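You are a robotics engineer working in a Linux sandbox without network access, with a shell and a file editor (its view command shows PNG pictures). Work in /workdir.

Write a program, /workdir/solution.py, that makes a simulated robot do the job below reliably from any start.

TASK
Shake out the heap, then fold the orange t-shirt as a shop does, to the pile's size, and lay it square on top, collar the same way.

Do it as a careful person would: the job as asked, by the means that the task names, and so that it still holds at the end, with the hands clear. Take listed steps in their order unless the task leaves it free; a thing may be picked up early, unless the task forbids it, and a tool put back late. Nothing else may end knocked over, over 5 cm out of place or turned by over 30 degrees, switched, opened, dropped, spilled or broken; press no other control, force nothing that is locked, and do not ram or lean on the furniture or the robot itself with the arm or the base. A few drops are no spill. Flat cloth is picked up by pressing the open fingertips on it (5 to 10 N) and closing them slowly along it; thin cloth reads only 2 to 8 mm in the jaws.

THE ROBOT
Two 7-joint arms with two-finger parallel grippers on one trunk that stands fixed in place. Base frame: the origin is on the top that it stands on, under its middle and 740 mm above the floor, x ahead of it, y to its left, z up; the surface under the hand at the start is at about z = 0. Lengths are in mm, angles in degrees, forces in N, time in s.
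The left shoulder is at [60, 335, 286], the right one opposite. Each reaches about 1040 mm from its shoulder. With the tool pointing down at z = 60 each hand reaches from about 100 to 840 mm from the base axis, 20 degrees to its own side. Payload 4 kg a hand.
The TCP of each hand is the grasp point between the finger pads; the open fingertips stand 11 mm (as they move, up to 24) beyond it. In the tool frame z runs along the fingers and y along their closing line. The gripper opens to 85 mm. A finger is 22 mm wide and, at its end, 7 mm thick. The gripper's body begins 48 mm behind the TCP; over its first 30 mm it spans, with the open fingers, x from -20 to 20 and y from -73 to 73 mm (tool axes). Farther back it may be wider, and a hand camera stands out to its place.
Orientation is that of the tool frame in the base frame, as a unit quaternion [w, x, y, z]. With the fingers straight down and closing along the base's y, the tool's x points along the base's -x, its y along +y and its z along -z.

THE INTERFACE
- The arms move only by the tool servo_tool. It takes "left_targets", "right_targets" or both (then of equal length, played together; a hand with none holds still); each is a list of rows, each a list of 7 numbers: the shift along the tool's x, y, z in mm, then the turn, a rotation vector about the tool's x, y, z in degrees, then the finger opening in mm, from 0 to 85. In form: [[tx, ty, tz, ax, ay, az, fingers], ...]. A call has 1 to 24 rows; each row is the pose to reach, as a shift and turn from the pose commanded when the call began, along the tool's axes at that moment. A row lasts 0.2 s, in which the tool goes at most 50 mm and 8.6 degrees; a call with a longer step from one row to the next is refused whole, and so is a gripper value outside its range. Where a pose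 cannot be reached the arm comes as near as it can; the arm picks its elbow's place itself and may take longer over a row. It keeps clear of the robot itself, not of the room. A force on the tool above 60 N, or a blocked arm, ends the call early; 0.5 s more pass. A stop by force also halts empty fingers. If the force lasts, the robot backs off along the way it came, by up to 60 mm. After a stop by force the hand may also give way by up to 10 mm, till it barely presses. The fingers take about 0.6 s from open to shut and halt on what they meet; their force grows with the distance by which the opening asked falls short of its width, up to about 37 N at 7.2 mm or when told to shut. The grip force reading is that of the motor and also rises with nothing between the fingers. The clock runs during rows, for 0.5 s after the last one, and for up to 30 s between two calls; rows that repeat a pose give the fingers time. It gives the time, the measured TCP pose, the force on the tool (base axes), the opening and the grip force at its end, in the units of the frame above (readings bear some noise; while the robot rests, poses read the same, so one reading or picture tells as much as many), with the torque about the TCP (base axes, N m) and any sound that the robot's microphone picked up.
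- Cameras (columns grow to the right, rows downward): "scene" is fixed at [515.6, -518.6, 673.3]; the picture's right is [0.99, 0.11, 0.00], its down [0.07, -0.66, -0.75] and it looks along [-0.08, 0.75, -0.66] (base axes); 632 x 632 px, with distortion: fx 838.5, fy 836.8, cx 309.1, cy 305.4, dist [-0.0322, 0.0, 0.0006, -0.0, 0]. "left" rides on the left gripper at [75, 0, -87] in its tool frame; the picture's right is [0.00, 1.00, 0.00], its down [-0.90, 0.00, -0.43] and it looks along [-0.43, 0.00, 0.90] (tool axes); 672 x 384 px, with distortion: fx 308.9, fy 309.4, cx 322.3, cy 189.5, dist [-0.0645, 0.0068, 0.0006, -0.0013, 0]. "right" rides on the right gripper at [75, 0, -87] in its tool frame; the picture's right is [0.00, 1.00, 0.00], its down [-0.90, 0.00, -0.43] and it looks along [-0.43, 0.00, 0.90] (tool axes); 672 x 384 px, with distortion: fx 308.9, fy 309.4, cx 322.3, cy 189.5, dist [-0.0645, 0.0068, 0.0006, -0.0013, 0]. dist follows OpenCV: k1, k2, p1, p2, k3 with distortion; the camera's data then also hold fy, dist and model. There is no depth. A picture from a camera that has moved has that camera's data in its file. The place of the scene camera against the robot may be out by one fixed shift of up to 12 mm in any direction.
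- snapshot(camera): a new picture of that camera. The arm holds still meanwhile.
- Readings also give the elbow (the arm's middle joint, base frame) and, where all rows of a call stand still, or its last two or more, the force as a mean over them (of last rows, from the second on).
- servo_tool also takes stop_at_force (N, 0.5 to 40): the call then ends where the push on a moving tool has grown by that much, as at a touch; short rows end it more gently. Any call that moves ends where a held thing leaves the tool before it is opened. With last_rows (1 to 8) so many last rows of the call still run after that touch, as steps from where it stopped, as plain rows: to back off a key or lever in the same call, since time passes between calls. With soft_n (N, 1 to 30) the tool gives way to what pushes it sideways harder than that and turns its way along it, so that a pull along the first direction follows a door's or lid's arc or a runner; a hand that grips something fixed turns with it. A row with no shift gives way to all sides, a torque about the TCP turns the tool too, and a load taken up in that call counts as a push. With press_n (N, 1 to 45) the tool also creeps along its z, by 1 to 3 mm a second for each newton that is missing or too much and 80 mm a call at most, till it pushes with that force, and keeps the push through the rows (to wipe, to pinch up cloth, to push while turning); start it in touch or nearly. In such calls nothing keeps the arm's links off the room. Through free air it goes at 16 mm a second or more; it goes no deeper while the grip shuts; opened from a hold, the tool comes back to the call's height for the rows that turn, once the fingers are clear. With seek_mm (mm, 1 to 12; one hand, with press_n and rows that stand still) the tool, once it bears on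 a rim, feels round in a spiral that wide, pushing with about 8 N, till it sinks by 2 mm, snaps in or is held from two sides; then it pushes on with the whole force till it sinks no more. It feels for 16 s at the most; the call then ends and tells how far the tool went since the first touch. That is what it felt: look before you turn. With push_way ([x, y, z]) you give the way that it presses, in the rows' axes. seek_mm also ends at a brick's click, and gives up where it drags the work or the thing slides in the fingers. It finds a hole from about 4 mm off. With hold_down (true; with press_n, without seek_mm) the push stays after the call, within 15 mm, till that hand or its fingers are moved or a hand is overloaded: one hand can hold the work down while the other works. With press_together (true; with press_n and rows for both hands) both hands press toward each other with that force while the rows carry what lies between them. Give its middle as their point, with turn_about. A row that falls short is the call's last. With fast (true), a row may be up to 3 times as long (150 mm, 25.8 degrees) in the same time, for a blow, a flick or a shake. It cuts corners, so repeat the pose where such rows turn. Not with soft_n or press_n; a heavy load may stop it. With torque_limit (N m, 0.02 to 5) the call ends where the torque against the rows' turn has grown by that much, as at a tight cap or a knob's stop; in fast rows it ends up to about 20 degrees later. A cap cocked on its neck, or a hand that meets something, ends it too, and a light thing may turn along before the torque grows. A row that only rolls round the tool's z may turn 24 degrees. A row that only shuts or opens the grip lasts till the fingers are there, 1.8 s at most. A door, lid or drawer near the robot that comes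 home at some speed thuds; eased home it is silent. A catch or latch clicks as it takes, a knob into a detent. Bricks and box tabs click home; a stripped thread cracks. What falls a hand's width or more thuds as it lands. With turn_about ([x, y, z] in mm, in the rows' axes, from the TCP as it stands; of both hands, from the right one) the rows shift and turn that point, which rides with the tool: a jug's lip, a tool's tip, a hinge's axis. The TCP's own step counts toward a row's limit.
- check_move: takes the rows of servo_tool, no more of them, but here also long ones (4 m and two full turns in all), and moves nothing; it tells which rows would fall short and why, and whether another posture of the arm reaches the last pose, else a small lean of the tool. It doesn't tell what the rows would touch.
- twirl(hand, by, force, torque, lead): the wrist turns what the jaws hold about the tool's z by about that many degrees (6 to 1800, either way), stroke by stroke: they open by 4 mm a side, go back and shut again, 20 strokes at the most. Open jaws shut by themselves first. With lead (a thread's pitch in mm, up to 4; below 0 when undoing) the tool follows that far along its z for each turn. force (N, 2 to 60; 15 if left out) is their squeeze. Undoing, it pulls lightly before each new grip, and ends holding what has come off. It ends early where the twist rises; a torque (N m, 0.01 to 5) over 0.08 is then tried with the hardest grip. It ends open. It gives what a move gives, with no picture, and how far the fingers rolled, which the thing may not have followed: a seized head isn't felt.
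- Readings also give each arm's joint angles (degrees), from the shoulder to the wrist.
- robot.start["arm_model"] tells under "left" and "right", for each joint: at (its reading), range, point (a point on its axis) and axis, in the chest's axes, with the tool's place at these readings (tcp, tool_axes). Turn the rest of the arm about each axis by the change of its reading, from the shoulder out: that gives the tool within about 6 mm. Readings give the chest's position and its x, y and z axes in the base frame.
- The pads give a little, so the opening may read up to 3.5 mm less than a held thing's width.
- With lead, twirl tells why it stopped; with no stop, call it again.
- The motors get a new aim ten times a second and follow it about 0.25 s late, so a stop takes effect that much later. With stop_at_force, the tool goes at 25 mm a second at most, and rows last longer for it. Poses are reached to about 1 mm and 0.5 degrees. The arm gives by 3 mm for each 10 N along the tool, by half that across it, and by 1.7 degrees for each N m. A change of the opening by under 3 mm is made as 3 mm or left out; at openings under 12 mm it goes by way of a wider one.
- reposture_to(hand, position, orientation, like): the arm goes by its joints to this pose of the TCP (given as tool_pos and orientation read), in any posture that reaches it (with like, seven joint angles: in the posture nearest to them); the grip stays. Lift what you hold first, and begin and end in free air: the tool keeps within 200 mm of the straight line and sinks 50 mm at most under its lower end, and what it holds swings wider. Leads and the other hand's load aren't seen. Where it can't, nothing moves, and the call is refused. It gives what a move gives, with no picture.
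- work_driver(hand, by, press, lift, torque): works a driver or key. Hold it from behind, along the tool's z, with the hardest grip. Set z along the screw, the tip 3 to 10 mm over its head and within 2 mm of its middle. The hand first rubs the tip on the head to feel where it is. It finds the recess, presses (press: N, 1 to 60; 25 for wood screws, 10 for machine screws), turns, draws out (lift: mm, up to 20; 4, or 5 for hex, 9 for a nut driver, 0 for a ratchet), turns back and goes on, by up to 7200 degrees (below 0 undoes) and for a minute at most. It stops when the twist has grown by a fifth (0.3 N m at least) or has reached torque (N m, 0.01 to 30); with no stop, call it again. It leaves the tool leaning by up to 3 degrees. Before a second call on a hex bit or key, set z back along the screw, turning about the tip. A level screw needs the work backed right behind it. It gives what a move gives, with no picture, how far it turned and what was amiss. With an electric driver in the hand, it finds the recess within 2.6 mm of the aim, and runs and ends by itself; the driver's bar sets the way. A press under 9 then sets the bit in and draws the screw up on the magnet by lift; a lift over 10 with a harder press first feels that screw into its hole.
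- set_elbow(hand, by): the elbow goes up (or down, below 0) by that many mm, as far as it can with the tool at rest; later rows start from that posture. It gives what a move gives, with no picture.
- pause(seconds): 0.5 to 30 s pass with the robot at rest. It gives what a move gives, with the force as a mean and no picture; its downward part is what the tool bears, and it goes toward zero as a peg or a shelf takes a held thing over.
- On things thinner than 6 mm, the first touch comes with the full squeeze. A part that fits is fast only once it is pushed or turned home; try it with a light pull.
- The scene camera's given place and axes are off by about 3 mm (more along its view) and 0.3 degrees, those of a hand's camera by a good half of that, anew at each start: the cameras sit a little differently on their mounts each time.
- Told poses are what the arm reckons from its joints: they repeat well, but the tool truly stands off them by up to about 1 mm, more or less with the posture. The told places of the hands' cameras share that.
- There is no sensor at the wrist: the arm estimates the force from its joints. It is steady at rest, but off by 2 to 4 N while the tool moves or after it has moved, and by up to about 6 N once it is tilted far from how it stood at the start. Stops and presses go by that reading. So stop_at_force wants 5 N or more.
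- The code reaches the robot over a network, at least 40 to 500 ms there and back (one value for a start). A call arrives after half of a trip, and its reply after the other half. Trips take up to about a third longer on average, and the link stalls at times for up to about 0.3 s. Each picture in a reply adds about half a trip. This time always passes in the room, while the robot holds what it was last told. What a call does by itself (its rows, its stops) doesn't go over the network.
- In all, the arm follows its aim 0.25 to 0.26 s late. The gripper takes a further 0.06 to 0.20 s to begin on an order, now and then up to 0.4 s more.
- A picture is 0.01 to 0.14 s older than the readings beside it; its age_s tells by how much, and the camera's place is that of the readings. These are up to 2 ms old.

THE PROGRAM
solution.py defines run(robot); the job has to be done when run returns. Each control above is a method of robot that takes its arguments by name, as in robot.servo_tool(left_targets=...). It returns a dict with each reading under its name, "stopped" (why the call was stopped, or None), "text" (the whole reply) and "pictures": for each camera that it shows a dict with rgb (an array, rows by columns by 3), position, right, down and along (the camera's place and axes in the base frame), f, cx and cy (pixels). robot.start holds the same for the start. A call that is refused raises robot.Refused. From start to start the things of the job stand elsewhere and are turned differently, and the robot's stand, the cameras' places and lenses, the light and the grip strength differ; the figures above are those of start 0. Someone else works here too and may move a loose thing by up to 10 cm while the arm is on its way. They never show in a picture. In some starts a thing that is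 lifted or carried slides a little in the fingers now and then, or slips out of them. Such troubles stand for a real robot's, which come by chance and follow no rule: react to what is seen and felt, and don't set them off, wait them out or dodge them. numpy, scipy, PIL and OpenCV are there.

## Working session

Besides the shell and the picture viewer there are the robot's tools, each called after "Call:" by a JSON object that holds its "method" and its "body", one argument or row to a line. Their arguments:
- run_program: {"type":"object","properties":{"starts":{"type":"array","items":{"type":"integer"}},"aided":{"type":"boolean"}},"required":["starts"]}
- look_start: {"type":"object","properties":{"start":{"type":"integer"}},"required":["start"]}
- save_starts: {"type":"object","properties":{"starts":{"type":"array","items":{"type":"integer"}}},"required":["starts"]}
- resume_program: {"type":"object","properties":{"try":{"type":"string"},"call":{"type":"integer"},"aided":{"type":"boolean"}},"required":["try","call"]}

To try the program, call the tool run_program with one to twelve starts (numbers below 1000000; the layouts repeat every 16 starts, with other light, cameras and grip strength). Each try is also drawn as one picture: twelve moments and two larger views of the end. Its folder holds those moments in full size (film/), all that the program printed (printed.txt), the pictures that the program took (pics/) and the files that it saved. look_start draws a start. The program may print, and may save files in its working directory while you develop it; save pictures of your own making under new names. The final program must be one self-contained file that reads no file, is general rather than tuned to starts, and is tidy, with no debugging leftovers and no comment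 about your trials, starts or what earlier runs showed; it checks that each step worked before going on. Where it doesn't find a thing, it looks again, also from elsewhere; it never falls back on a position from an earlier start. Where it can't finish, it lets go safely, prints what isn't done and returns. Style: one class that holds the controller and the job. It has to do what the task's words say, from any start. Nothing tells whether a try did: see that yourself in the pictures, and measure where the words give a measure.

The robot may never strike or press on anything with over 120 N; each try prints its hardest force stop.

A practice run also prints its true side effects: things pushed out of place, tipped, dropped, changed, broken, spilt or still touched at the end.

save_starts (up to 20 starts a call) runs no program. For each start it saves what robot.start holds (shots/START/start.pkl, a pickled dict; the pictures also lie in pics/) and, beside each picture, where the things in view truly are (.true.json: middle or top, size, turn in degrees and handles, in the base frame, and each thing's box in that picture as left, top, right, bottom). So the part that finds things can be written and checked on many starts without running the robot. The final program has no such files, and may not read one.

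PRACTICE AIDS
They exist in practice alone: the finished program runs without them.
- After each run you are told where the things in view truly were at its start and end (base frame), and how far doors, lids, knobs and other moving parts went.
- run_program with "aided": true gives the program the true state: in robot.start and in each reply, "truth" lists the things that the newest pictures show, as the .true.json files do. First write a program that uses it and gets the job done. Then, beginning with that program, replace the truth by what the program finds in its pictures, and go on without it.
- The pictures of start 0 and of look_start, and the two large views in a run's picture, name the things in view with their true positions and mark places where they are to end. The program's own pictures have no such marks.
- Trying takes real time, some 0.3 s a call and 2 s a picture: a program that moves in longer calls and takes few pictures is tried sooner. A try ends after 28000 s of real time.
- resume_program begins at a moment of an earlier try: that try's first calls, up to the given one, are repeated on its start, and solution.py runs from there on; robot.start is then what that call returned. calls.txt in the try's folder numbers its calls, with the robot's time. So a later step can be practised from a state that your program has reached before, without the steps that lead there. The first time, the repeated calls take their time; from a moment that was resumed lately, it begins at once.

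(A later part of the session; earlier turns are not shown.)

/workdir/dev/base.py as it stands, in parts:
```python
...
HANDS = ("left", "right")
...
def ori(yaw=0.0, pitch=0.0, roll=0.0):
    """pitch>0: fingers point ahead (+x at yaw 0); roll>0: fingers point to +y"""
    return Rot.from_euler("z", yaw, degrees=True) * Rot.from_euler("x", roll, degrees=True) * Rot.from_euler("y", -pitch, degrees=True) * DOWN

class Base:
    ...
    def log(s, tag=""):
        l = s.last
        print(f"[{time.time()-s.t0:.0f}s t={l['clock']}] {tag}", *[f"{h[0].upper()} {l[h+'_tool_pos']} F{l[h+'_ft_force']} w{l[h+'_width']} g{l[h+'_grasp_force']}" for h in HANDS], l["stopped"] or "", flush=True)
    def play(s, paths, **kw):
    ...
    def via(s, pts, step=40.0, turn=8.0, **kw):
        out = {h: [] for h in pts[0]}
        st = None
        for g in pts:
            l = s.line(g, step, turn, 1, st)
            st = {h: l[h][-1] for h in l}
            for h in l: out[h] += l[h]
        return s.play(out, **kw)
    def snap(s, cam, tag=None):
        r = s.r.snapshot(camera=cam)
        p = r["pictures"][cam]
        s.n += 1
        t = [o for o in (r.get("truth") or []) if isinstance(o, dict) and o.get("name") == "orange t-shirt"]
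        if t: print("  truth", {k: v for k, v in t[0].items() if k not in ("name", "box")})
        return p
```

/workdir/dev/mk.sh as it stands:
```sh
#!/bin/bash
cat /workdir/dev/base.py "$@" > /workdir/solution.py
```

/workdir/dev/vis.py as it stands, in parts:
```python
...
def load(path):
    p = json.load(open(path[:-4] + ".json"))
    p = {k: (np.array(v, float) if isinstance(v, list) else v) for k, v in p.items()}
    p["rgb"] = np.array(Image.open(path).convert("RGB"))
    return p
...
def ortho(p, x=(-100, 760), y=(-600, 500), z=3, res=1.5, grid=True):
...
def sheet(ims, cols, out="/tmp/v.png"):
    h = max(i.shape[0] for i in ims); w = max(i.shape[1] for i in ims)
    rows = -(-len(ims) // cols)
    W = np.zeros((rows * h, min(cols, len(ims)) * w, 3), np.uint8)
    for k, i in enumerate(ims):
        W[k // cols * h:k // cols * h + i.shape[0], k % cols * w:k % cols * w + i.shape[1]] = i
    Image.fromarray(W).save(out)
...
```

Call:
{"method": "run_program", "body": {
  "starts": [0],
  "aided": true
}}

```text
start 0: the program ran to its end; ended at 31 s after 20 calls; force stops 0; side effects: club tee is still touched; picture: runs/004_start0/film.png
truly, at the start (base frame, mm): orange t-shirt middle [576.0, -36.0, 32.0], its own corners (two of the hem, then the upper outer ends) [[497.0, -29.0, 1.0], [570.0, -32.0, 1.0], [611.0, -141.0, 1.0], [532.0, 48.0, 1.0]], the middle of its top edge [656.0, -70.0, 5.0], 21% lying open; yellow plug middle [436.0, 276.0, 6.0], turned -179.0 degrees; yellow plug middle [394.0, 276.0, 6.0], turned -1.0 degrees; blue plug middle [361.0, 276.0, 6.0], turned -179.0 degrees; folded orange t-shirt middle [269.0, -360.0, 31.0], turned -57.0 degrees; blue plug middle [319.0, 276.0, 6.0], turned -1.0 degrees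; folded orange t-shirt middle [274.0, -355.0, 10.0], turned -60.0 degrees; black plug middle [286.0, 276.0, 6.0], turned -179.0 degrees; yellow lead middle [415.0, 358.0, 3.0]; blue lead middle [340.0, 358.0, 3.0]; red plug middle [211.0, 276.0, 6.0], turned -179.0 degrees; black lead middle [265.0, 358.0, 3.0]; red plug middle [169.0, 276.0, 6.0], turned -1.0 degrees
truly, at the end (base frame, mm): orange t-shirt middle [458.0, -225.0, 246.0], its own corners (two of the hem, then the upper outer ends) [[530.0, -247.0, 23.0], [414.0, -173.0, 189.0], [449.0, -253.0, 478.0], [512.0, -191.0, 43.0]], the middle of its top edge [402.0, -188.0, 274.0], 10% lying open
0.0, 94.0, 222.0], [467.0, -47.0, 276.0], [453.0, -124.0, 475.0], [445.0, 113.0, 456.0]], 'lies_open': 0.16, 'neck': [511.0, -9.0, 338.0]}
[247s t=25.4] spread L [453.2, 178.5, 495.7] F[-2.5, -4.1, -2.4] w5.3 g3.7 R [454.0, -181.2, 497.7] F[-0.4, 0.8, 0.5] w4.3 g36.5 
  truth {'centre': [448.0, 18.0, 391.0], 'corners': [[416.0, 189.0, 468.0], [446.0, -192.0, 469.0], [463.0, -192.0, 468.0], [465.0, 195.0, 425.0]], 'top_z': 493.0, 'own_corners': [[421.0, 161.0, 218.0], [447.0, -135.0, 220.0], [453.0, -184.0, 475.0], [446.0, 172.0, 456.0]], 'lies_open': 0.18, 'neck': [466.0, 19.0, 361.0]}
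[272s t=27.6] STOP L [453.6, 219.2, 495.6] F[-3.0, -2.2, -3.1] w0.0 g27.6 R [453.9, -221.2, 497.1] F[0.4, 0.5, -0.5] w4.3 g37.3 stopped in row 3 (left hand): the held thing left the tool; the commanded pose is now the measured one
[272s t=27.6] spread L [453.6, 219.2, 495.6] F[-3.0, -2.2, -3.1] w0.0 g27.6 R [453.9, -221.2, 497.1] F[0.4, 0.5, -0.5] w4.3 g37.3 stopped in row 3 (left hand): the held thing left the tool; the commanded pose is now the measured one
  truth {'centre': [458.0, -148.0, 254.0], 'corners': [[369.0, -132.0, 334.0], [456.0, -239.0, 476.0], [553.0, -70.0, 234.0], [426.0, -52.0, 165.0]], 'top_z': 492.0, 'own_corners': [[414.0, -112.0, 33.0], [553.0, -70.0, 234.0], [453.0, -224.0, 475.0], [460.0, -166.0, 37.0]], 'lies_open': 0.13, 'neck': [392.0, -124.0, 283.0]}
[291s t=29.6] spread L [449.3, 249.5, 500.2] F[-2.7, -2.7, -1.9] w0.0 g27.7 R [449.7, -250.1, 500.3] F[0.5, 1.0, -1.9] w4.3 g36.9 
  truth {'centre': [458.0, -249.0, 247.0], 'corners': [[371.0, -233.0, 322.0], [455.0, -324.0, 133.0], [549.0, -292.0, 49.0], [445.0, -190.0, 188.0]], 'top_z': 496.0, 'own_corners': [[543.0, -289.0, 30.0], [400.0, -212.0, 185.0], [449.0, -253.0, 478.0], [493.0, -225.0, 39.0]], 'lies_open': 0.11, 'neck': [387.0, -208.0, 276.0]}
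  truth {'centre': [456.0, -213.0, 246.0], 'corners': [[385.0, -181.0, 223.0], [420.0, -273.0, 149.0], [534.0, -201.0, 43.0], [469.0, -135.0, 114.0]], 'top_z': 496.0, 'own_corners': [[527.0, -193.0, 25.0], [404.0, -178.0, 190.0], [449.0, -253.0, 478.0], [495.0, -149.0, 46.0]], 'lies_open': 0.1, 'neck': [395.0, -200.0, 274.0]}
  truth {'centre': [455.0, -239.0, 246.0], 'corners': [[385.0, -198.0, 220.0], [410.0, -302.0, 156.0], [532.0, -272.0, 40.0], [472.0, -183.0, 105.0]], 'top_z': 496.0, 'own_corners': [[529.0, -259.0, 24.0], [402.0, -202.0, 186.0], [449.0, -253.0, 478.0], [498.0, -208.0, 40.0]], 'lies_open': 0.1, 'neck': [392.0, -208.0, 274.0]}
```

```bash
cd /workdir; grep -v truth runs/004_start0/printed.txt | cut -c1-260; python3 dev/vis.py 004 0 -c 4 -w 450
```

```text
[3s t=2.3] above L [545.6, 47.6, 150.4] F[-2.1, -1.2, -1.1] w39.7 g0.1 R [618.5, -127.7, 149.8] F[-0.5, -0.1, 0.4] w40.9 g0.1 
[7s t=3.8] near L [544.9, 47.9, 34.9] F[-1.5, -1.2, -1.3] w39.7 g0.0 R [618.5, -128.6, 35.4] F[-0.1, 0.2, 0.5] w40.9 g0.1 
[39s t=7.3] press L [546.7, 47.0, 26.5] F[-1.9, 0.0, 6.9] w40.3 g0.8 R [618.5, -128.4, 24.7] F[-0.9, -0.7, 7.2] w40.9 g1.0 
clock: 7.3
left_tool_pos: [546.7, 47.0, 26.5]
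left_orientation: [0.006, -0.499, 0.866, -0.005]
left_ft_force: [-1.9, 0.0, 6.9]
left_mean force: [-1.87, -0.38, 4.13]
left_moment: [-0.03, -0.31, -0.07]
left_width: 40.3
left_grasp_force: 0.8
left_joint angles: [20.4, 53.0, -18.0, 81.0, 19.6, 48.3, 75.6]
left_elbow: [376.0, 219.0, 541.0]
right_tool_pos: [618.5, -128.4, 24.7]
right_orientation: [0.002, 0.383, 0.924, 0.0]
right_ft_force: [-0.9, -0.7, 7.2]
right_mean force: [-0.15, -0.2, 3.25]
right_moment: [0.02, 0.01, 0.0]
right_width: 40.9
right_grasp_force: 1.0
right_joint angles: [2.7, 60.9, -36.3, 71.9, 37.5, 58.7, 91.0]
right_elbow: [426.3, -318.8, 494.0]
left joints allow a turn about the tool's z of: [120.0, -310.0]
right joints allow a turn about the tool's z of: [320.0, -100.0]
chest position: [-0.1, 0.1, 286.0]
chest axes: [[1.0, 0.0, 0.0003], [0.0, 1.0, 0.0], [-0.0003, 0.0, 1.0]]
[144s t=16.0] shut L [548.1, 45.6, 28.9] F[-1.9, -0.4, 7.3] w6.5 g8.2 R [619.2, -127.7, 26.7] F[-0.4, 0.0, 7.2] w4.7 g37.4 
[184s t=19.0] lift L [543.1, 49.8, 143.7] F[-2.2, -2.7, -2.9] w5.3 g4.5 R [617.8, -129.1, 145.2] F[0.4, 0.3, -0.7] w4.7 g36.3 
[225s t=23.1] up L [453.7, 118.9, 495.1] F[-2.3, -3.9, -1.9] w5.3 g3.7 R [453.5, -121.4, 497.1] F[0.1, -0.4, 0.2] w4.3 g36.7 
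[247s t=25.4] spread L [453.2, 178.5, 495.7] F[-2.5, -4.1, -2.4] w5.3 g3.7 R [454.0, -181.2, 497.7] F[-0.4, 0.8, 0.5] w4.3 g36.5 
[272s t=27.6] STOP L [453.6, 219.2, 495.6] F[-3.0, -2.2, -3.1] w0.0 g27.6 R [453.9, -221.2, 497.1] F[0.4, 0.5, -0.5] w4.3 g37.3 stopped in row 3 (left hand): the held thing left the tool; the commanded pose is now the measured one
[272s t=27.6] spread L [453.6, 219.2, 495.6] F[-3.0, -2.2, -3.1] w0.0 g27.6 R [453.9, -221.2, 497.1] F[0.4, 0.5, -0.5] w4.3 g37.3 stopped in row 3 (left hand): the held thing left the tool; the commanded pose is now the measured one
[291s t=29.6] spread L [449.3, 249.5, 500.2] F[-2.7, -2.7, -1.9] w0.0 g27.7 R [449.7, -250.1, 500.3] F[0.5, 1.0, -1.9] w4.3 g36.9 
```

View /tmp/v.png

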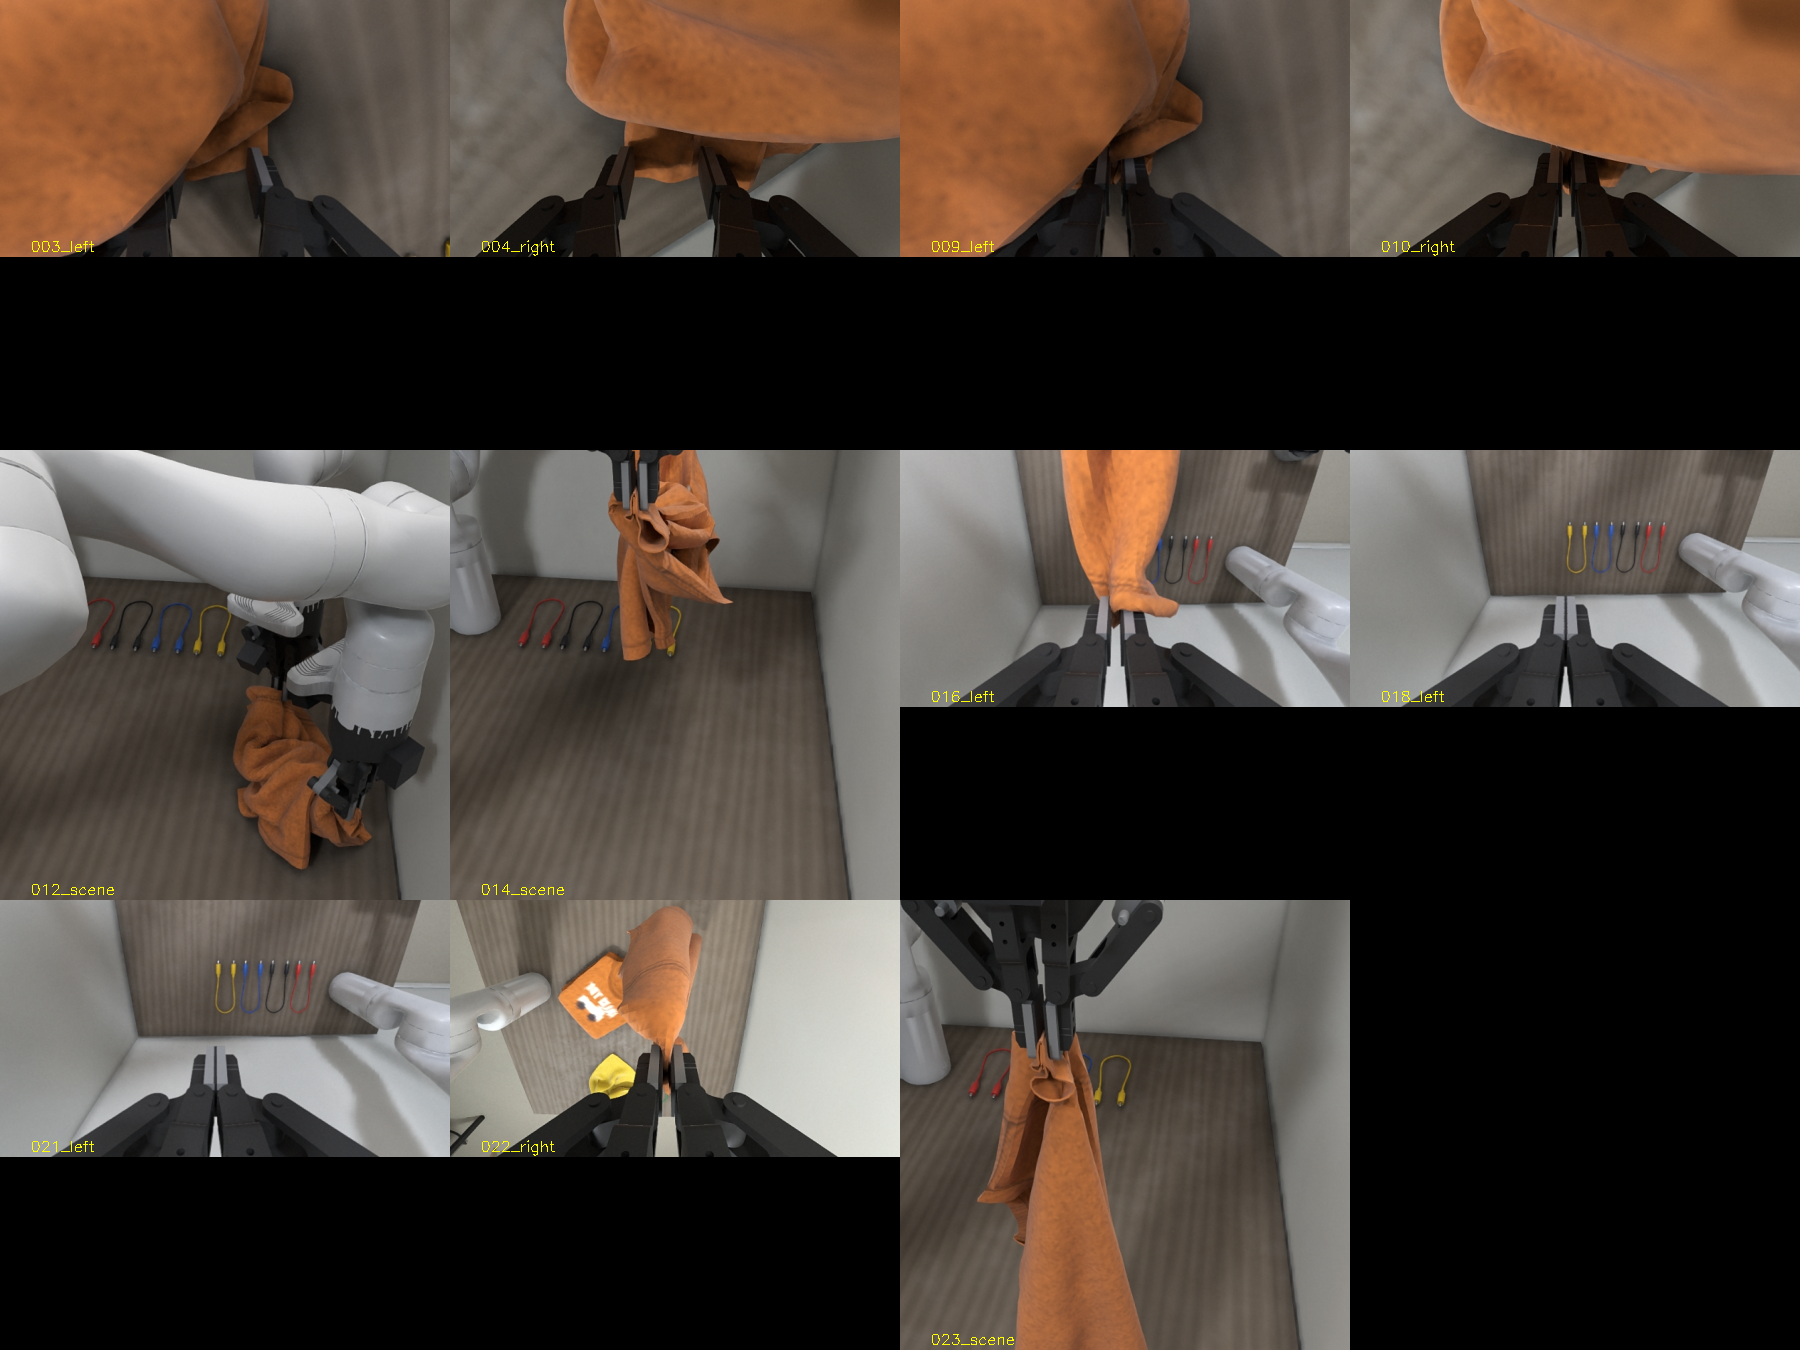

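```bash
cd /workdir && cat runs/004_start0/calls.txt | head -12; cat >> dev/base.py <<'EOF'

Z = np.array([0, 0, 1.])
def tip(w):
    return 11 + np.sqrt(57.15 ** 2 - (w / 2 - 4.9) ** 2) - 43.04
def startno():
    import os
    return int(os.getcwd().split("start")[-1].split("_")[0])
def things(r, name):
    return [o for o in r["truth"] if o["name"] == name]
def pinch(b, spots, w=40, hover=120, n=6):
    """spots: hand -> (xy, yaw)"""
    P = {h: np.array([*s[0][:2], 0.]) for h, s in spots.items()}
    b.via([{h: (P[h] + hover * Z, ori(spots[h][1]), w) for h in P}, {h: (P[h] + (tip(w) + 14) * Z,) for h in P}, {h: (P[h] + (tip(w) + 7) * Z,) for h in P}, {h: (P[h] + (tip(w) + 3) * Z,) for h in P}, {h: (P[h] + (tip(w) + 0.5) * Z,) for h in P}], step=48); b.log("down")
    paths = {}
    for h in P:
        f = b.last[h + "_ft_force"][2]
        z0 = b.pos[h][2] - tip(w) - np.clip((7 - f) * 0.3, -5, 3)
        paths[h] = [(P[h] + (z0 + tip(g)) * Z, b.rot[h], g) for g in list(np.linspace(w, 0, n + 1)) + [0]]
    b.play(paths); b.log("shut")
EOF
cat > dev/e3.py <<'EOF'
def run(robot):
    b = Base(robot); k = startno() % 4
    t = things(robot.start, "orange t-shirt")[0]
    yel = max(o["centre"] for o in things(robot.start, "yellow plug"))
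    wall, yc = yel[0] + 255, yel[1] - 268
    R, L = np.array(t["own_corners"][2][:2]), np.array(t["own_corners"][3][:2])
    u = (L - R) / np.linalg.norm(L - R); v = np.array([u[1], -u[0]])
    a = np.degrees(np.arctan2(v[1], v[0])) - 22.7
    rot = lambda d: Rot.from_euler("z", a, degrees=True).apply([*d, 0])[:2]
    L = L + rot([15, 0]); R = R + rot([7, 10])
    if k in (0, 1):
        pinch(b, {"left": (L, -10 + a), "right": (R, min(15, 35 + a))}, hover=150)
    else:
        pinch(b, {"left": (L, -10 + a), "right": (R, min(15, 35 + a))}, hover=150, w=55, n=8)
    b.snap("left"); b.snap("right")
    x = wall - 250
    b.via([{"left": (b.pos["left"] + 20 * Z,), "right": (b.pos["right"] + 20 * Z,)}, {"left": (b.pos["left"] + 180 * Z,), "right": (b.pos["right"] + 180 * Z,)}, {"left": ([x, yc + 170, 440], ori(0, 10)), "right": ([x, yc - 170, 440], ori(0, 10))}]); b.log("up")
    b.snap("left"); b.snap("right")
    def both(x, z, w, pitch=0, g=0): return {"left": (np.array([x, yc + w, z]), ori(0, pitch), g), "right": (np.array([x, yc - w, z]), ori(0, pitch), g)}
    seq = [both(x, z, 180, 10) for z in (500, 420, 500, 420, 500, 440, 440)]
    b.play({h: [s[h] for s in seq] for h in HANDS}, fast=True); b.log("shaken")
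    b.via([both(x, 440, 200, 10)], step=10); b.log("spread")
    b.snap("left"); b.snap("right"); b.snap("scene")
    if k in (0, 2):
        b.via([both(wall - 110, 400, 200), both(wall - 130, 340, 200), both(wall - 480, 60, 200), both(wall - 510, 40, 200)])
    else:
        b.via([both(200, 400, 200), both(210, 340, 200), both(wall - 130, 60, 200), both(wall - 105, 40, 200)])
    b.log("laid")
    x = b.pos["left"][0]
    b.via([both(x, 42, 200, 0, 40), both(x, 44, 200, 0, 45), both(x, 50, 205, 0, 45), both(x, 100, 215, 0, 85), both(340, 440, 130, -15, 85)], step=48); b.log("look")
    b.snap("left"); b.snap("right"); b.snap("scene")
EOF
dev/mk.sh dev/e3.py
```

```text
1 2.3 s servo_tool
2 3.8 s servo_tool
3 4.2 s snapshot
4 4.7 s snapshot
5 7.3 s servo_tool
6 16.0 s servo_tool
7 16.4 s snapshot
8 16.9 s snapshot
9 19.0 s servo_tool
10 19.3 s snapshot
11 23.1 s servo_tool
12 23.5 s snapshot
```

Call:
{"method": "run_program", "body": {
  "starts": [0,1,2,3],
  "aided": true
}}

```text
start 0: the program ran to its end; ended at 32 s after 17 calls; force stops 0; side effects: none; picture: runs/005_start0/film.png
truly, at the start (base frame, mm): orange t-shirt middle [576.0, -36.0, 32.0], its own corners (two of the hem, then the upper outer ends) [[497.0, -29.0, 1.0], [570.0, -32.0, 1.0], [611.0, -141.0, 1.0], [532.0, 48.0, 1.0]], the middle of its top edge [656.0, -70.0, 5.0], 21% lying open; yellow plug middle [436.0, 276.0, 6.0], turned -179.0 degrees; yellow plug middle [394.0, 276.0, 6.0], turned -1.0 degrees; blue plug middle [361.0, 276.0, 6.0], turned -179.0 degrees; folded orange t-shirt middle [269.0, -360.0, 31.0], turned -57.0 degrees; blue plug middle [319.0, 276.0, 6.0], turned -1.0 degrees; folded orange t-shirt middle [274.0, -355.0, 10.0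], turned -60.0 degrees; black plug middle [286.0, 276.0, 6.0], turned -179.0 degrees; yellow lead middle [415.0, 358.0, 3.0]; blue lead middle [340.0, 358.0, 3.0]; red plug middle [211.0, 276.0, 6.0], turned -179.0 degrees; black lead middle [265.0, 358.0, 3.0]; red plug middle [169.0, 276.0, 6.0], turned -1.0 degrees
truly, at the end (base frame, mm): orange t-shirt middle [286.0, 63.0, 11.0], its own corners (two of the hem, then the upper outer ends) [[469.0, 179.0, 2.0], [420.0, -130.0, 2.0], [249.0, -134.0, 8.0], [231.0, 259.0, 12.0]], the middle of its top edge [286.0, 58.0, 6.0], 57% lying open; black plug middle [244.0, 276.0, 6.0], turned -1.0 degrees; red plug middle [211.0, 276.0, 6.0], turned -179.0 degrees; black plug middle [286.0, 276.0, 6.0], turned -179.0 degrees; red plug middle [169.0, 276.0, 6.0], turned -1.0 degrees; blue plug middle [319.0, 276.0, 6.0], turned -1.0 degrees; blue plug middle [361.0, 276.0, 6.0], turned -179.0 degrees; folded orange t-shirt middle [274.0, -355.0, 10.0], turned -60.0 degrees; folded orange t-shirt middle [269.0, -360.0, 31.0], turned -57.0 degrees; black lead middle [265.0, 358.0, 3.0]; red lead middle [190.0, 358.0, 3.0]; yellow plug middle [394.0, 276.0, 6.0], turned -1.0 degrees; blue lead middle [340.0, 358.0, 3.0]; yellow plug middle [436.0, 276.0, 6.0], turned -179.0 degrees; yellow lead middle [415.0, 358.0, 3.0]
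 [435.0, -163.0, 422.0], [438.0, 179.0, 411.0]], 'lies_open': 0.19, 'neck': [475.0, 40.0, 309.0]}
[208s t=20.0] shaken L [440.7, 187.7, 440.1] F[-2.9, -1.8, -0.4] w4.7 g36.7 R [441.0, -172.2, 440.1] F[0.2, 0.1, 0.1] w6.5 g4.6 
[221s t=21.3] spread L [441.1, 204.7, 440.4] F[-3.7, -8.8, -2.5] w4.7 g36.7 R [440.2, -189.7, 439.9] F[0.7, 7.7, 0.1] w6.8 g5.1 
  truth {'centre': [445.0, 31.0, 340.0], 'corners': [[390.0, 210.0, 390.0], [424.0, -190.0, 414.0], [458.0, -193.0, 420.0], [487.0, 211.0, 413.0]], 'top_z': 440.0, 'own_corners': [[424.0, 157.0, 142.0], [445.0, -134.0, 163.0], [434.0, -191.0, 422.0], [438.0, 206.0, 412.0]], 'lies_open': 0.17, 'neck': [459.0, 39.0, 333.0]}
  truth {'centre': [445.0, 31.0, 340.0], 'corners': [[390.0, 210.0, 390.0], [424.0, -190.0, 414.0], [458.0, -193.0, 420.0], [487.0, 211.0, 413.0]], 'top_z': 440.0, 'own_corners': [[434.0, 158.0, 142.0], [442.0, -134.0, 163.0], [434.0, -191.0, 422.0], [438.0, 206.0, 412.0]], 'lies_open': 0.17, 'neck': [458.0, 39.0, 333.0]}
  truth {'centre': [445.0, 31.0, 340.0], 'corners': [[390.0, 210.0, 390.0], [424.0, -190.0, 414.0], [458.0, -193.0, 420.0], [487.0, 211.0, 413.0]], 'top_z': 440.0, 'own_corners': [[427.0, 158.0, 142.0], [444.0, -134.0, 163.0], [434.0, -191.0, 422.0], [438.0, 206.0, 412.0]], 'lies_open': 0.17, 'neck': [458.0, 39.0, 333.0]}
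[289s t=27.9] laid L [236.6, 205.4, 79.5] F[-2.0, -6.7, -2.2] w4.7 g37.0 R [228.2, -189.6, 73.0] F[-0.1, 5.7, -0.2] w6.8 g4.9 
[311s t=30.4] look L [235.7, 207.8, 76.3] F[-2.5, -1.6, -1.4] w39.7 g0.1 R [236.1, -194.2, 41.8] F[0.4, -0.3, 0.6] w40.9 g0.0 
  truth {'centre': [286.0, 63.0, 11.0], 'corners': [[212.0, 275.0, 14.0], [246.0, -145.0, 8.0], [420.0, -130.0, 2.0], [469.0, 179.0, 2.0]], 'top_z': 53.0, 'own_corners': [[469.0, 179.0, 2.0], [420.0, -130.0, 2.0], [249.0, -134.0, 8.0], [231.0, 259.0, 12.0]], 'lies_open': 0.57, 'neck': [286.0, 58.0, 6.0]}
  truth {'centre': [286.0, 63.0, 11.0], 'corners': [[212.0, 275.0, 14.0], [246.0, -145.0, 8.0], [420.0, -130.0, 2.0], [469.0, 179.0, 2.0]], 'top_z': 53.0, 'own_corners': [[469.0, 179.0, 2.0], [420.0, -130.0, 2.0], [249.0, -134.0, 8.0], [231.0, 259.0, 12.0]], 'lies_open': 0.57, 'neck': [286.0, 58.0, 6.0]}
  truth {'centre': [286.0, 63.0, 11.0], 'corners': [[212.0, 275.0, 14.0], [246.0, -145.0, 8.0], [420.0, -130.0, 2.0], [469.0, 179.0, 2.0]], 'top_z': 53.0, 'own_corners': [[469.0, 179.0, 2.0], [420.0, -130.0, 2.0], [249.0, -134.0, 8.0], [231.0, 259.0, 12.0]], 'lies_open': 0.57, 'neck': [286.0, 58.0, 6.0]}

start 1: the program ran to its end; ended at 36 s after 17 calls; force stops 0; side effects: none; picture: runs/005_start1/film.png
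truly, at the start (base frame, mm): orange t-shirt middle [531.0, -15.0, 32.0], its own corners (two of the hem, then the upper outer ends) [[452.0, -10.0, 1.0], [525.0, -11.0, 1.0], [568.0, -120.0, 1.0], [486.0, 68.0, 1.0]], the middle of its top edge [612.0, -48.0, 5.0], 21% lying open; yellow plug middle [436.0, 276.0, 6.0], turned -179.0 degrees; yellow plug middle [394.0, 276.0, 6.0], turned -1.0 degrees; blue plug middle [361.0, 276.0, 6.0], turned -179.0 degrees; blue plug middle [319.0, 276.0, 6.0], turned -1.0 degrees; black plug middle [286.0, 276.0, 6.0], turned -179.0 degrees; yellow lead middle [415.0, 358.0, 3.0]; blue lead middle [340.0, 358.0, 3.0]; black plug middle [244.0, 276.0, 6.0], turned -1.0 degrees; red plug middle [211.0, 276.0, 6.0], turned -179.0 degrees; black lead middle [265.0, 358.0, 3.0]; red plug middle [169.0, 276.0, 6.0], turned -1.0 degrees; folded orange t-shirt middle [360.0, -370.0, 31.0], turned -71.0 degrees; folded orange t-shirt middle [369.0, -360.0, 10.0], turned -73.0 degrees; red lead middle [190.0, 358.0, 3.0]
truly, at the end (base frame, mm): orange t-shirt middle [519.0, 31.0, 7.0], its own corners (two of the hem, then the upper outer ends) [[317.0, 167.0, 2.0], [342.0, -140.0, 12.0], [589.0, -186.0, 12.0], [589.0, 228.0, 17.0]], the middle of its top edge [517.0, 42.0, 4.0], 69% lying open
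438.0, -162.0, 421.0], [439.0, 179.0, 412.0]], 'lies_open': 0.2, 'neck': [478.0, 33.0, 311.0]}
[224s t=20.4] shaken L [441.0, 188.3, 440.3] F[0.7, -2.0, 1.3] w4.7 g27.7 R [440.6, -172.0, 440.3] F[-0.2, 1.8, -0.1] w5.9 g2.8 
[240s t=21.7] spread L [441.3, 205.6, 439.9] F[0.3, -5.4, -0.2] w4.7 g28.3 R [439.9, -189.2, 440.0] F[0.4, 6.6, -2.6] w6.6 g4.3 
  truth {'centre': [444.0, 31.0, 339.0], 'corners': [[393.0, 216.0, 387.0], [424.0, -192.0, 413.0], [464.0, -191.0, 434.0], [486.0, 210.0, 412.0]], 'top_z': 441.0, 'own_corners': [[421.0, 156.0, 141.0], [449.0, -133.0, 164.0], [437.0, -190.0, 421.0], [439.0, 206.0, 412.0]], 'lies_open': 0.18, 'neck': [459.0, 39.0, 331.0]}
  truth {'centre': [445.0, 31.0, 339.0], 'corners': [[393.0, 216.0, 387.0], [424.0, -192.0, 413.0], [464.0, -191.0, 434.0], [486.0, 210.0, 412.0]], 'top_z': 441.0, 'own_corners': [[428.0, 157.0, 141.0], [449.0, -132.0, 164.0], [437.0, -190.0, 421.0], [439.0, 206.0, 412.0]], 'lies_open': 0.17, 'neck': [459.0, 39.0, 331.0]}
  truth {'centre': [445.0, 31.0, 339.0], 'corners': [[393.0, 216.0, 387.0], [424.0, -192.0, 413.0], [464.0, -191.0, 434.0], [486.0, 210.0, 412.0]], 'top_z': 441.0, 'own_corners': [[428.0, 157.0, 141.0], [449.0, -132.0, 164.0], [437.0, -190.0, 421.0], [439.0, 206.0, 412.0]], 'lies_open': 0.17, 'neck': [459.0, 39.0, 331.0]}
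[320s t=29.1] laid L [585.9, 205.7, 40.5] F[0.1, -5.6, 1.4] w4.7 g28.2 R [585.3, -189.2, 40.4] F[-3.3, 3.4, -1.5] w6.6 g3.5 
[344s t=33.6] look L [339.8, 138.3, 440.3] F[1.1, 0.4, 0.9] w85.0 g0.0 R [340.5, -121.6, 439.3] F[0.6, -1.2, 0.7] w85.0 g0.1 
  truth {'centre': [519.0, 31.0, 7.0], 'corners': [[317.0, 167.0, 2.0], [342.0, -140.0, 12.0], [631.0, -174.0, 5.0], [591.0, 250.0, 10.0]], 'top_z': 33.0, 'own_corners': [[317.0, 167.0, 2.0], [342.0, -140.0, 12.0], [589.0, -186.0, 12.0], [589.0, 228.0, 17.0]], 'lies_open': 0.69, 'neck': [517.0, 42.0, 4.0]}
  truth {'centre': [519.0, 31.0, 7.0], 'corners': [[317.0, 167.0, 2.0], [342.0, -140.0, 12.0], [631.0, -174.0, 5.0], [591.0, 250.0, 10.0]], 'top_z': 33.0, 'own_corners': [[317.0, 167.0, 2.0], [342.0, -140.0, 12.0], [589.0, -186.0, 12.0], [589.0, 228.0, 17.0]], 'lies_open': 0.69, 'neck': [517.0, 42.0, 4.0]}
  truth {'centre': [519.0, 31.0, 7.0], 'corners': [[317.0, 167.0, 2.0], [342.0, -140.0, 12.0], [631.0, -174.0, 5.0], [591.0, 250.0, 10.0]], 'top_z': 33.0, 'own_corners': [[317.0, 167.0, 2.0], [342.0, -140.0, 12.0], [589.0, -186.0, 12.0], [589.0, 228.0, 17.0]], 'lies_open': 0.69, 'neck': [517.0, 42.0, 4.0]}

start 2: the program ran to its end; ended at 27 s after 17 calls; force stops 0; side effects: none; picture: runs/005_start2/film.png
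truly, at the start (base frame, mm): orange t-shirt middle [597.0, 95.0, 32.0], its own corners (two of the hem, then the upper outer ends) [[520.0, 117.0, 1.0], [592.0, 100.0, 1.0], [611.0, -15.0, 1.0], [570.0, 186.0, 1.0]], the middle of its top edge [669.0, 46.0, 5.0], 21% lying open; yellow plug middle [444.0, 326.0, 6.0], turned -1.0 degrees; yellow plug middle [486.0, 326.0, 6.0], turned -179.0 degrees; blue plug middle [411.0, 326.0, 6.0], turned -179.0 degrees; blue plug middle [369.0, 326.0, 6.0], turned -1.0 degrees; yellow lead middle [465.0, 408.0, 3.0]; black plug middle [336.0, 326.0, 6.0], turned -179.0 degrees; blue lead middle [390.0, 408.0, 3.0]; black plug middle [294.0, 326.0, 6.0], turned -1.0 degrees; folded orange t-shirt middle [346.0, -325.0, 31.0], turned -81.0 degrees; black lead middle [315.0, 408.0, 3.0]; red plug middle [261.0, 326.0, 6.0], turned -179.0 degrees; folded orange t-shirt middle [357.0, -314.0, 10.0], turned -84.0 degrees; red plug middle [219.0, 326.0, 6.0], turned -1.0 degrees; red lead middle [240.0, 408.0, 3.0]
truly, at the end (base frame, mm): orange t-shirt middle [643.0, 119.0, 22.0], its own corners (two of the hem, then the upper outer ends) [[578.0, 208.0, 2.0], [605.0, -52.0, 2.0], [713.0, -50.0, 1.0], [664.0, 320.0, 8.0]], the middle of its top edge [641.0, 116.0, 2.0], 29% lying open
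5.0, -79.0, 151.0], [483.0, -112.0, 408.0], [484.0, 228.0, 412.0]], 'lies_open': 0.19, 'neck': [526.0, 92.0, 317.0]}
[222s t=18.2] shaken L [491.3, 237.6, 440.6] F[1.2, -3.3, 0.6] w6.8 g6.5 R [490.4, -121.5, 440.1] F[0.1, 1.8, -0.6] w7.2 g6.8 
[237s t=19.1] spread L [490.1, 253.6, 441.0] F[0.7, -7.2, -0.2] w7.5 g8.3 R [490.0, -137.3, 440.1] F[0.4, 9.5, -0.8] w7.5 g8.7 
  truth {'centre': [496.0, 78.0, 343.0], 'corners': [[441.0, 267.0, 393.0], [475.0, -149.0, 413.0], [512.0, -145.0, 430.0], [522.0, 265.0, 409.0]], 'top_z': 446.0, 'own_corners': [[477.0, 205.0, 152.0], [472.0, -71.0, 163.0], [484.0, -138.0, 405.0], [484.0, 255.0, 412.0]], 'lies_open': 0.17, 'neck': [513.0, 82.0, 329.0]}
  truth {'centre': [495.0, 78.0, 343.0], 'corners': [[442.0, 267.0, 392.0], [475.0, -149.0, 413.0], [512.0, -145.0, 430.0], [522.0, 265.0, 409.0]], 'top_z': 446.0, 'own_corners': [[473.0, 204.0, 151.0], [472.0, -70.0, 163.0], [484.0, -138.0, 405.0], [484.0, 255.0, 412.0]], 'lies_open': 0.17, 'neck': [512.0, 83.0, 329.0]}
  truth {'centre': [495.0, 78.0, 343.0], 'corners': [[442.0, 267.0, 392.0], [475.0, -149.0, 413.0], [512.0, -145.0, 430.0], [522.0, 265.0, 409.0]], 'top_z': 446.0, 'own_corners': [[469.0, 204.0, 151.0], [471.0, -70.0, 163.0], [484.0, -138.0, 406.0], [484.0, 255.0, 412.0]], 'lies_open': 0.17, 'neck': [512.0, 83.0, 329.0]}
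[268s t=21.1] laid L [630.2, 252.8, 400.2] F[0.6, -8.9, 0.1] w7.5 g8.6 R [624.2, -137.7, 402.2] F[-1.0, 8.7, 0.1] w7.5 g8.6 
[304s t=26.4] look L [341.2, 190.2, 438.2] F[-0.2, -2.3, 0.4] w85.2 g0.0 R [341.2, -72.4, 437.5] F[-0.5, -0.9, 0.8] w84.8 g0.1 
  truth {'centre': [643.0, 119.0, 22.0], 'corners': [[606.0, 316.0, 4.0], [596.0, -45.0, 2.0], [720.0, -65.0, 7.0], [669.0, 345.0, 7.0]], 'top_z': 64.0, 'own_corners': [[578.0, 208.0, 2.0], [605.0, -52.0, 2.0], [713.0, -50.0, 1.0], [664.0, 320.0, 8.0]], 'lies_open': 0.29, 'neck': [641.0, 116.0, 2.0]}
  truth {'centre': [643.0, 119.0, 22.0], 'corners': [[606.0, 316.0, 4.0], [596.0, -45.0, 2.0], [720.0, -65.0, 7.0], [669.0, 345.0, 7.0]], 'top_z': 64.0, 'own_corners': [[578.0, 208.0, 2.0], [605.0, -52.0, 2.0], [713.0, -50.0, 1.0], [664.0, 320.0, 8.0]], 'lies_open': 0.29, 'neck': [641.0, 116.0, 2.0]}
  truth {'centre': [643.0, 119.0, 22.0], 'corners': [[606.0, 316.0, 4.0], [596.0, -45.0, 2.0], [720.0, -65.0, 7.0], [669.0, 345.0, 7.0]], 'top_z': 64.0, 'own_corners': [[578.0, 208.0, 2.0], [605.0, -52.0, 2.0], [713.0, -50.0, 1.0], [664.0, 320.0, 8.0]], 'lies_open': 0.29, 'neck': [641.0, 116.0, 2.0]}

start 3: the program ran to its end; ended at 35 s after 17 calls; force stops 0; side effects: none; picture: runs/005_start3/film.png
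truly, at the start (base frame, mm): orange t-shirt middle [562.0, -39.0, 32.0], its own corners (two of the hem, then the upper outer ends) [[483.0, -28.0, 1.0], [556.0, -35.0, 1.0], [590.0, -146.0, 1.0], [523.0, 47.0, 1.0]], the middle of its top edge [640.0, -78.0, 5.0], 21% lying open; yellow plug middle [394.0, 276.0, 6.0], turned -1.0 degrees; yellow plug middle [436.0, 276.0, 6.0], turned -179.0 degrees; blue plug middle [361.0, 276.0, 6.0], turned -179.0 degrees; blue plug middle [319.0, 276.0, 6.0], turned -1.0 degrees; black plug middle [286.0, 276.0, 6.0], turned -179.0 degrees; yellow lead middle [415.0, 358.0, 3.0]; blue lead middle [340.0, 358.0, 3.0]; black plug middle [244.0, 276.0, 6.0], turned -1.0 degrees; black lead middle [265.0, 358.0, 3.0]; red plug middle [211.0, 276.0, 6.0], turned -179.0 degrees; red plug middle [169.0, 276.0, 6.0], turned -1.0 degrees; red lead middle [190.0, 358.0, 3.0]; folded orange t-shirt middle [427.0, -438.0, 31.0], turned -86.0 degrees; folded orange t-shirt middle [439.0, -431.0, 10.0], turned -88.0 degrees
truly, at the end (base frame, mm): orange t-shirt middle [522.0, 20.0, 8.0], its own corners (two of the hem, then the upper outer ends) [[328.0, 168.0, 3.0], [338.0, -136.0, 13.0], [581.0, -201.0, 1.0], [583.0, 211.0, 22.0]], the middle of its top edge [519.0, 26.0, 2.0], 68% lying open
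 [431.0, -164.0, 408.0], [432.0, 179.0, 418.0]], 'lies_open': 0.19, 'neck': [478.0, 42.0, 319.0]}
[258s t=21.1] shaken L [441.3, 187.3, 440.4] F[-0.4, -1.9, -2.2] w6.8 g8.2 R [440.3, -171.6, 440.4] F[-0.4, 3.3, -0.9] w6.5 g9.0 
[275s t=22.4] spread L [441.4, 203.8, 440.4] F[-1.9, -9.7, -0.7] w7.5 g10.0 R [440.4, -187.8, 440.6] F[0.9, 9.7, -1.2] w6.5 g8.7 
  truth {'centre': [446.0, 30.0, 343.0], 'corners': [[392.0, 214.0, 393.0], [425.0, -200.0, 416.0], [458.0, -193.0, 431.0], [478.0, 218.0, 414.0]], 'top_z': 447.0, 'own_corners': [[423.0, 156.0, 149.0], [429.0, -125.0, 162.0], [434.0, -193.0, 404.0], [432.0, 206.0, 418.0]], 'lies_open': 0.17, 'neck': [466.0, 36.0, 334.0]}
  truth {'centre': [447.0, 30.0, 343.0], 'corners': [[392.0, 214.0, 394.0], [426.0, -200.0, 416.0], [458.0, -193.0, 430.0], [477.0, 218.0, 415.0]], 'top_z': 447.0, 'own_corners': [[426.0, 157.0, 149.0], [429.0, -125.0, 162.0], [434.0, -193.0, 404.0], [432.0, 206.0, 418.0]], 'lies_open': 0.17, 'neck': [466.0, 36.0, 334.0]}
  truth {'centre': [446.0, 30.0, 343.0], 'corners': [[392.0, 214.0, 394.0], [426.0, -200.0, 416.0], [458.0, -193.0, 430.0], [477.0, 218.0, 415.0]], 'top_z': 447.0, 'own_corners': [[424.0, 156.0, 149.0], [429.0, -125.0, 162.0], [434.0, -193.0, 404.0], [432.0, 206.0, 418.0]], 'lies_open': 0.17, 'neck': [467.0, 36.0, 334.0]}
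[363s t=29.3] laid L [586.0, 203.3, 40.7] F[-0.5, -6.7, 1.5] w7.2 g8.6 R [585.8, -187.5, 40.7] F[1.1, 7.6, 0.5] w6.5 g8.5 
[386s t=33.8] look L [341.3, 137.5, 439.1] F[-1.5, -0.1, -0.6] w85.2 g0.1 R [340.6, -121.4, 439.6] F[0.1, 0.4, -0.2] w85.2 g0.1 
  truth {'centre': [522.0, 20.0, 8.0], 'corners': [[328.0, 168.0, 3.0], [338.0, -137.0, 2.0], [625.0, -194.0, 2.0], [617.0, 198.0, 17.0]], 'top_z': 44.0, 'own_corners': [[328.0, 168.0, 3.0], [338.0, -136.0, 13.0], [581.0, -201.0, 1.0], [583.0, 211.0, 22.0]], 'lies_open': 0.68, 'neck': [519.0, 26.0, 2.0]}
  truth {'centre': [522.0, 20.0, 8.0], 'corners': [[328.0, 168.0, 3.0], [338.0, -137.0, 2.0], [625.0, -194.0, 2.0], [617.0, 198.0, 17.0]], 'top_z': 44.0, 'own_corners': [[328.0, 168.0, 3.0], [338.0, -136.0, 13.0], [581.0, -201.0, 1.0], [583.0, 211.0, 22.0]], 'lies_open': 0.68, 'neck': [519.0, 26.0, 2.0]}
  truth {'centre': [522.0, 20.0, 8.0], 'corners': [[328.0, 168.0, 3.0], [338.0, -137.0, 2.0], [625.0, -194.0, 2.0], [617.0, 198.0, 17.0]], 'top_z': 44.0, 'own_corners': [[328.0, 168.0, 3.0], [338.0, -136.0, 13.0], [581.0, -201.0, 1.0], [583.0, 211.0, 22.0]], 'lies_open': 0.68, 'neck': [519.0, 26.0, 2.0]}
```

```bash
cd /workdir && for s in 0 2; do grep -v truth runs/005_start$s/printed.txt | cut -c1-200|head -3; done; ls runs/005_start1/pics | grep png | tr '\n' ' '; python3 dev/vis.py 005_start1 003 004 006 007 010 011 012 o015 o016 017 -c 4 -w 450 -r 1.5 -x 150 740 -y -320 350
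```

```text
[14s t=3.1] down L [547.4, 47.2, 27.0] F[-2.4, -0.5, 4.0] w40.0 g0.1 R [618.4, -130.6, 26.4] F[-1.6, -1.1, 4.9] w40.0 g0.7 
[111s t=11.5] shut L [548.0, 46.1, 28.7] F[-2.0, -2.0, 5.1] w7.1 g5.2 R [618.4, -129.9, 28.1] F[0.3, 1.0, 4.6] w6.8 g6.2 
[169s t=16.1] up L [440.0, 178.4, 440.6] F[-3.3, -3.4, -3.2] w4.7 g36.9 R [440.1, -162.2, 440.1] F[0.9, 0.7, 0.3] w6.5 g4.5 
[16s t=3.2] down L [585.0, 181.5, 25.7] F[-0.3, -0.4, 8.5] w55.6 g1.9 R [620.4, -6.1, 23.5] F[-0.2, -1.5, 5.9] w55.2 g0.4 
[131s t=11.9] shut L [584.7, 181.0, 28.7] F[-0.2, -2.7, 6.5] w7.2 g7.6 R [620.6, -4.8, 28.1] F[-0.3, 0.9, 5.6] w7.2 g7.4 
[177s t=15.2] up L [490.4, 227.8, 441.1] F[1.7, -0.5, 0.4] w6.8 g6.3 R [491.0, -112.1, 440.2] F[-0.7, 2.1, 0.3] w6.8 g6.6 
000_left.png 000_right.png 000_scene.png 004_left.png 005_right.png 007_left.png 009_right.png 013_left.png 014_right.png 015_scene.png 019_left.png 020_right.png 022_scene.png 
```

View /tmp/v.png

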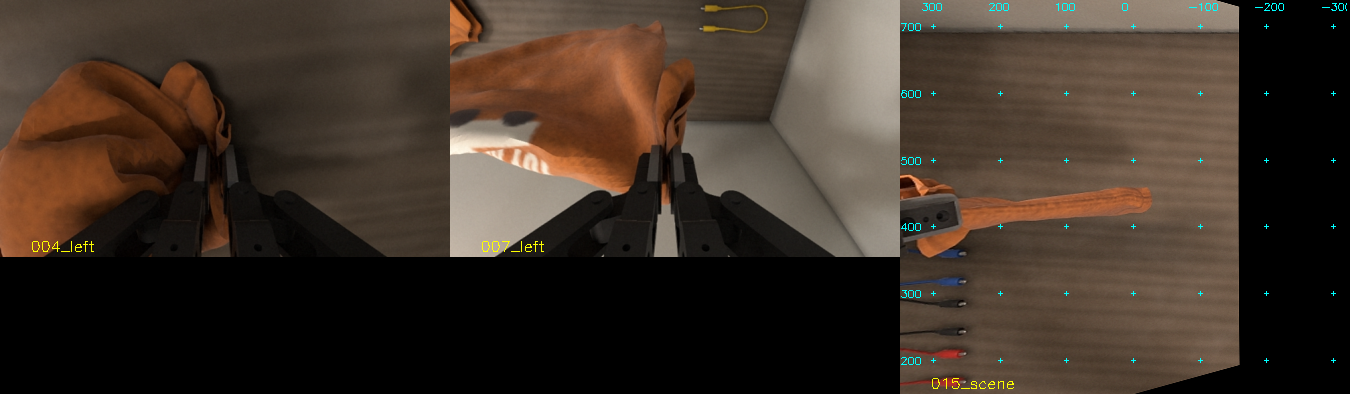

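```bash
cd /workdir && cat runs/005_start1/calls.txt | tr '\n' ';'; cd dev; python3 -c "
from vis import *
d='/workdir/runs/005_start1/pics/'
ims=[load(d+n+'.png')['rgb'] for n in ['009_right','013_left','014_right']]
ims+=[ortho(load(d+n+'.png'),(250,720),(-300,340),3,1.0) for n in ['019_left','020_right']]
ims+=[load(d+'022_scene.png')['rgb'][160:]]
sheet(ims,3)"
```

```text
1 3.2 s servo_tool;2 11.6 s servo_tool;3 12.0 s snapshot;4 12.7 s snapshot;5 16.2 s servo_tool;6 16.6 s snapshot;7 17.3 s snapshot;8 20.4 s servo_tool;9 21.7 s servo_tool;10 22.2 s snapshot;11 22.9 s snapshot;12 23.5 s snapshot;13 29.1 s servo_tool;14 33.6 s servo_tool;15 34.0 s snapshot;16 34.7 s snapshot;17 35.3 s snapshot;
```

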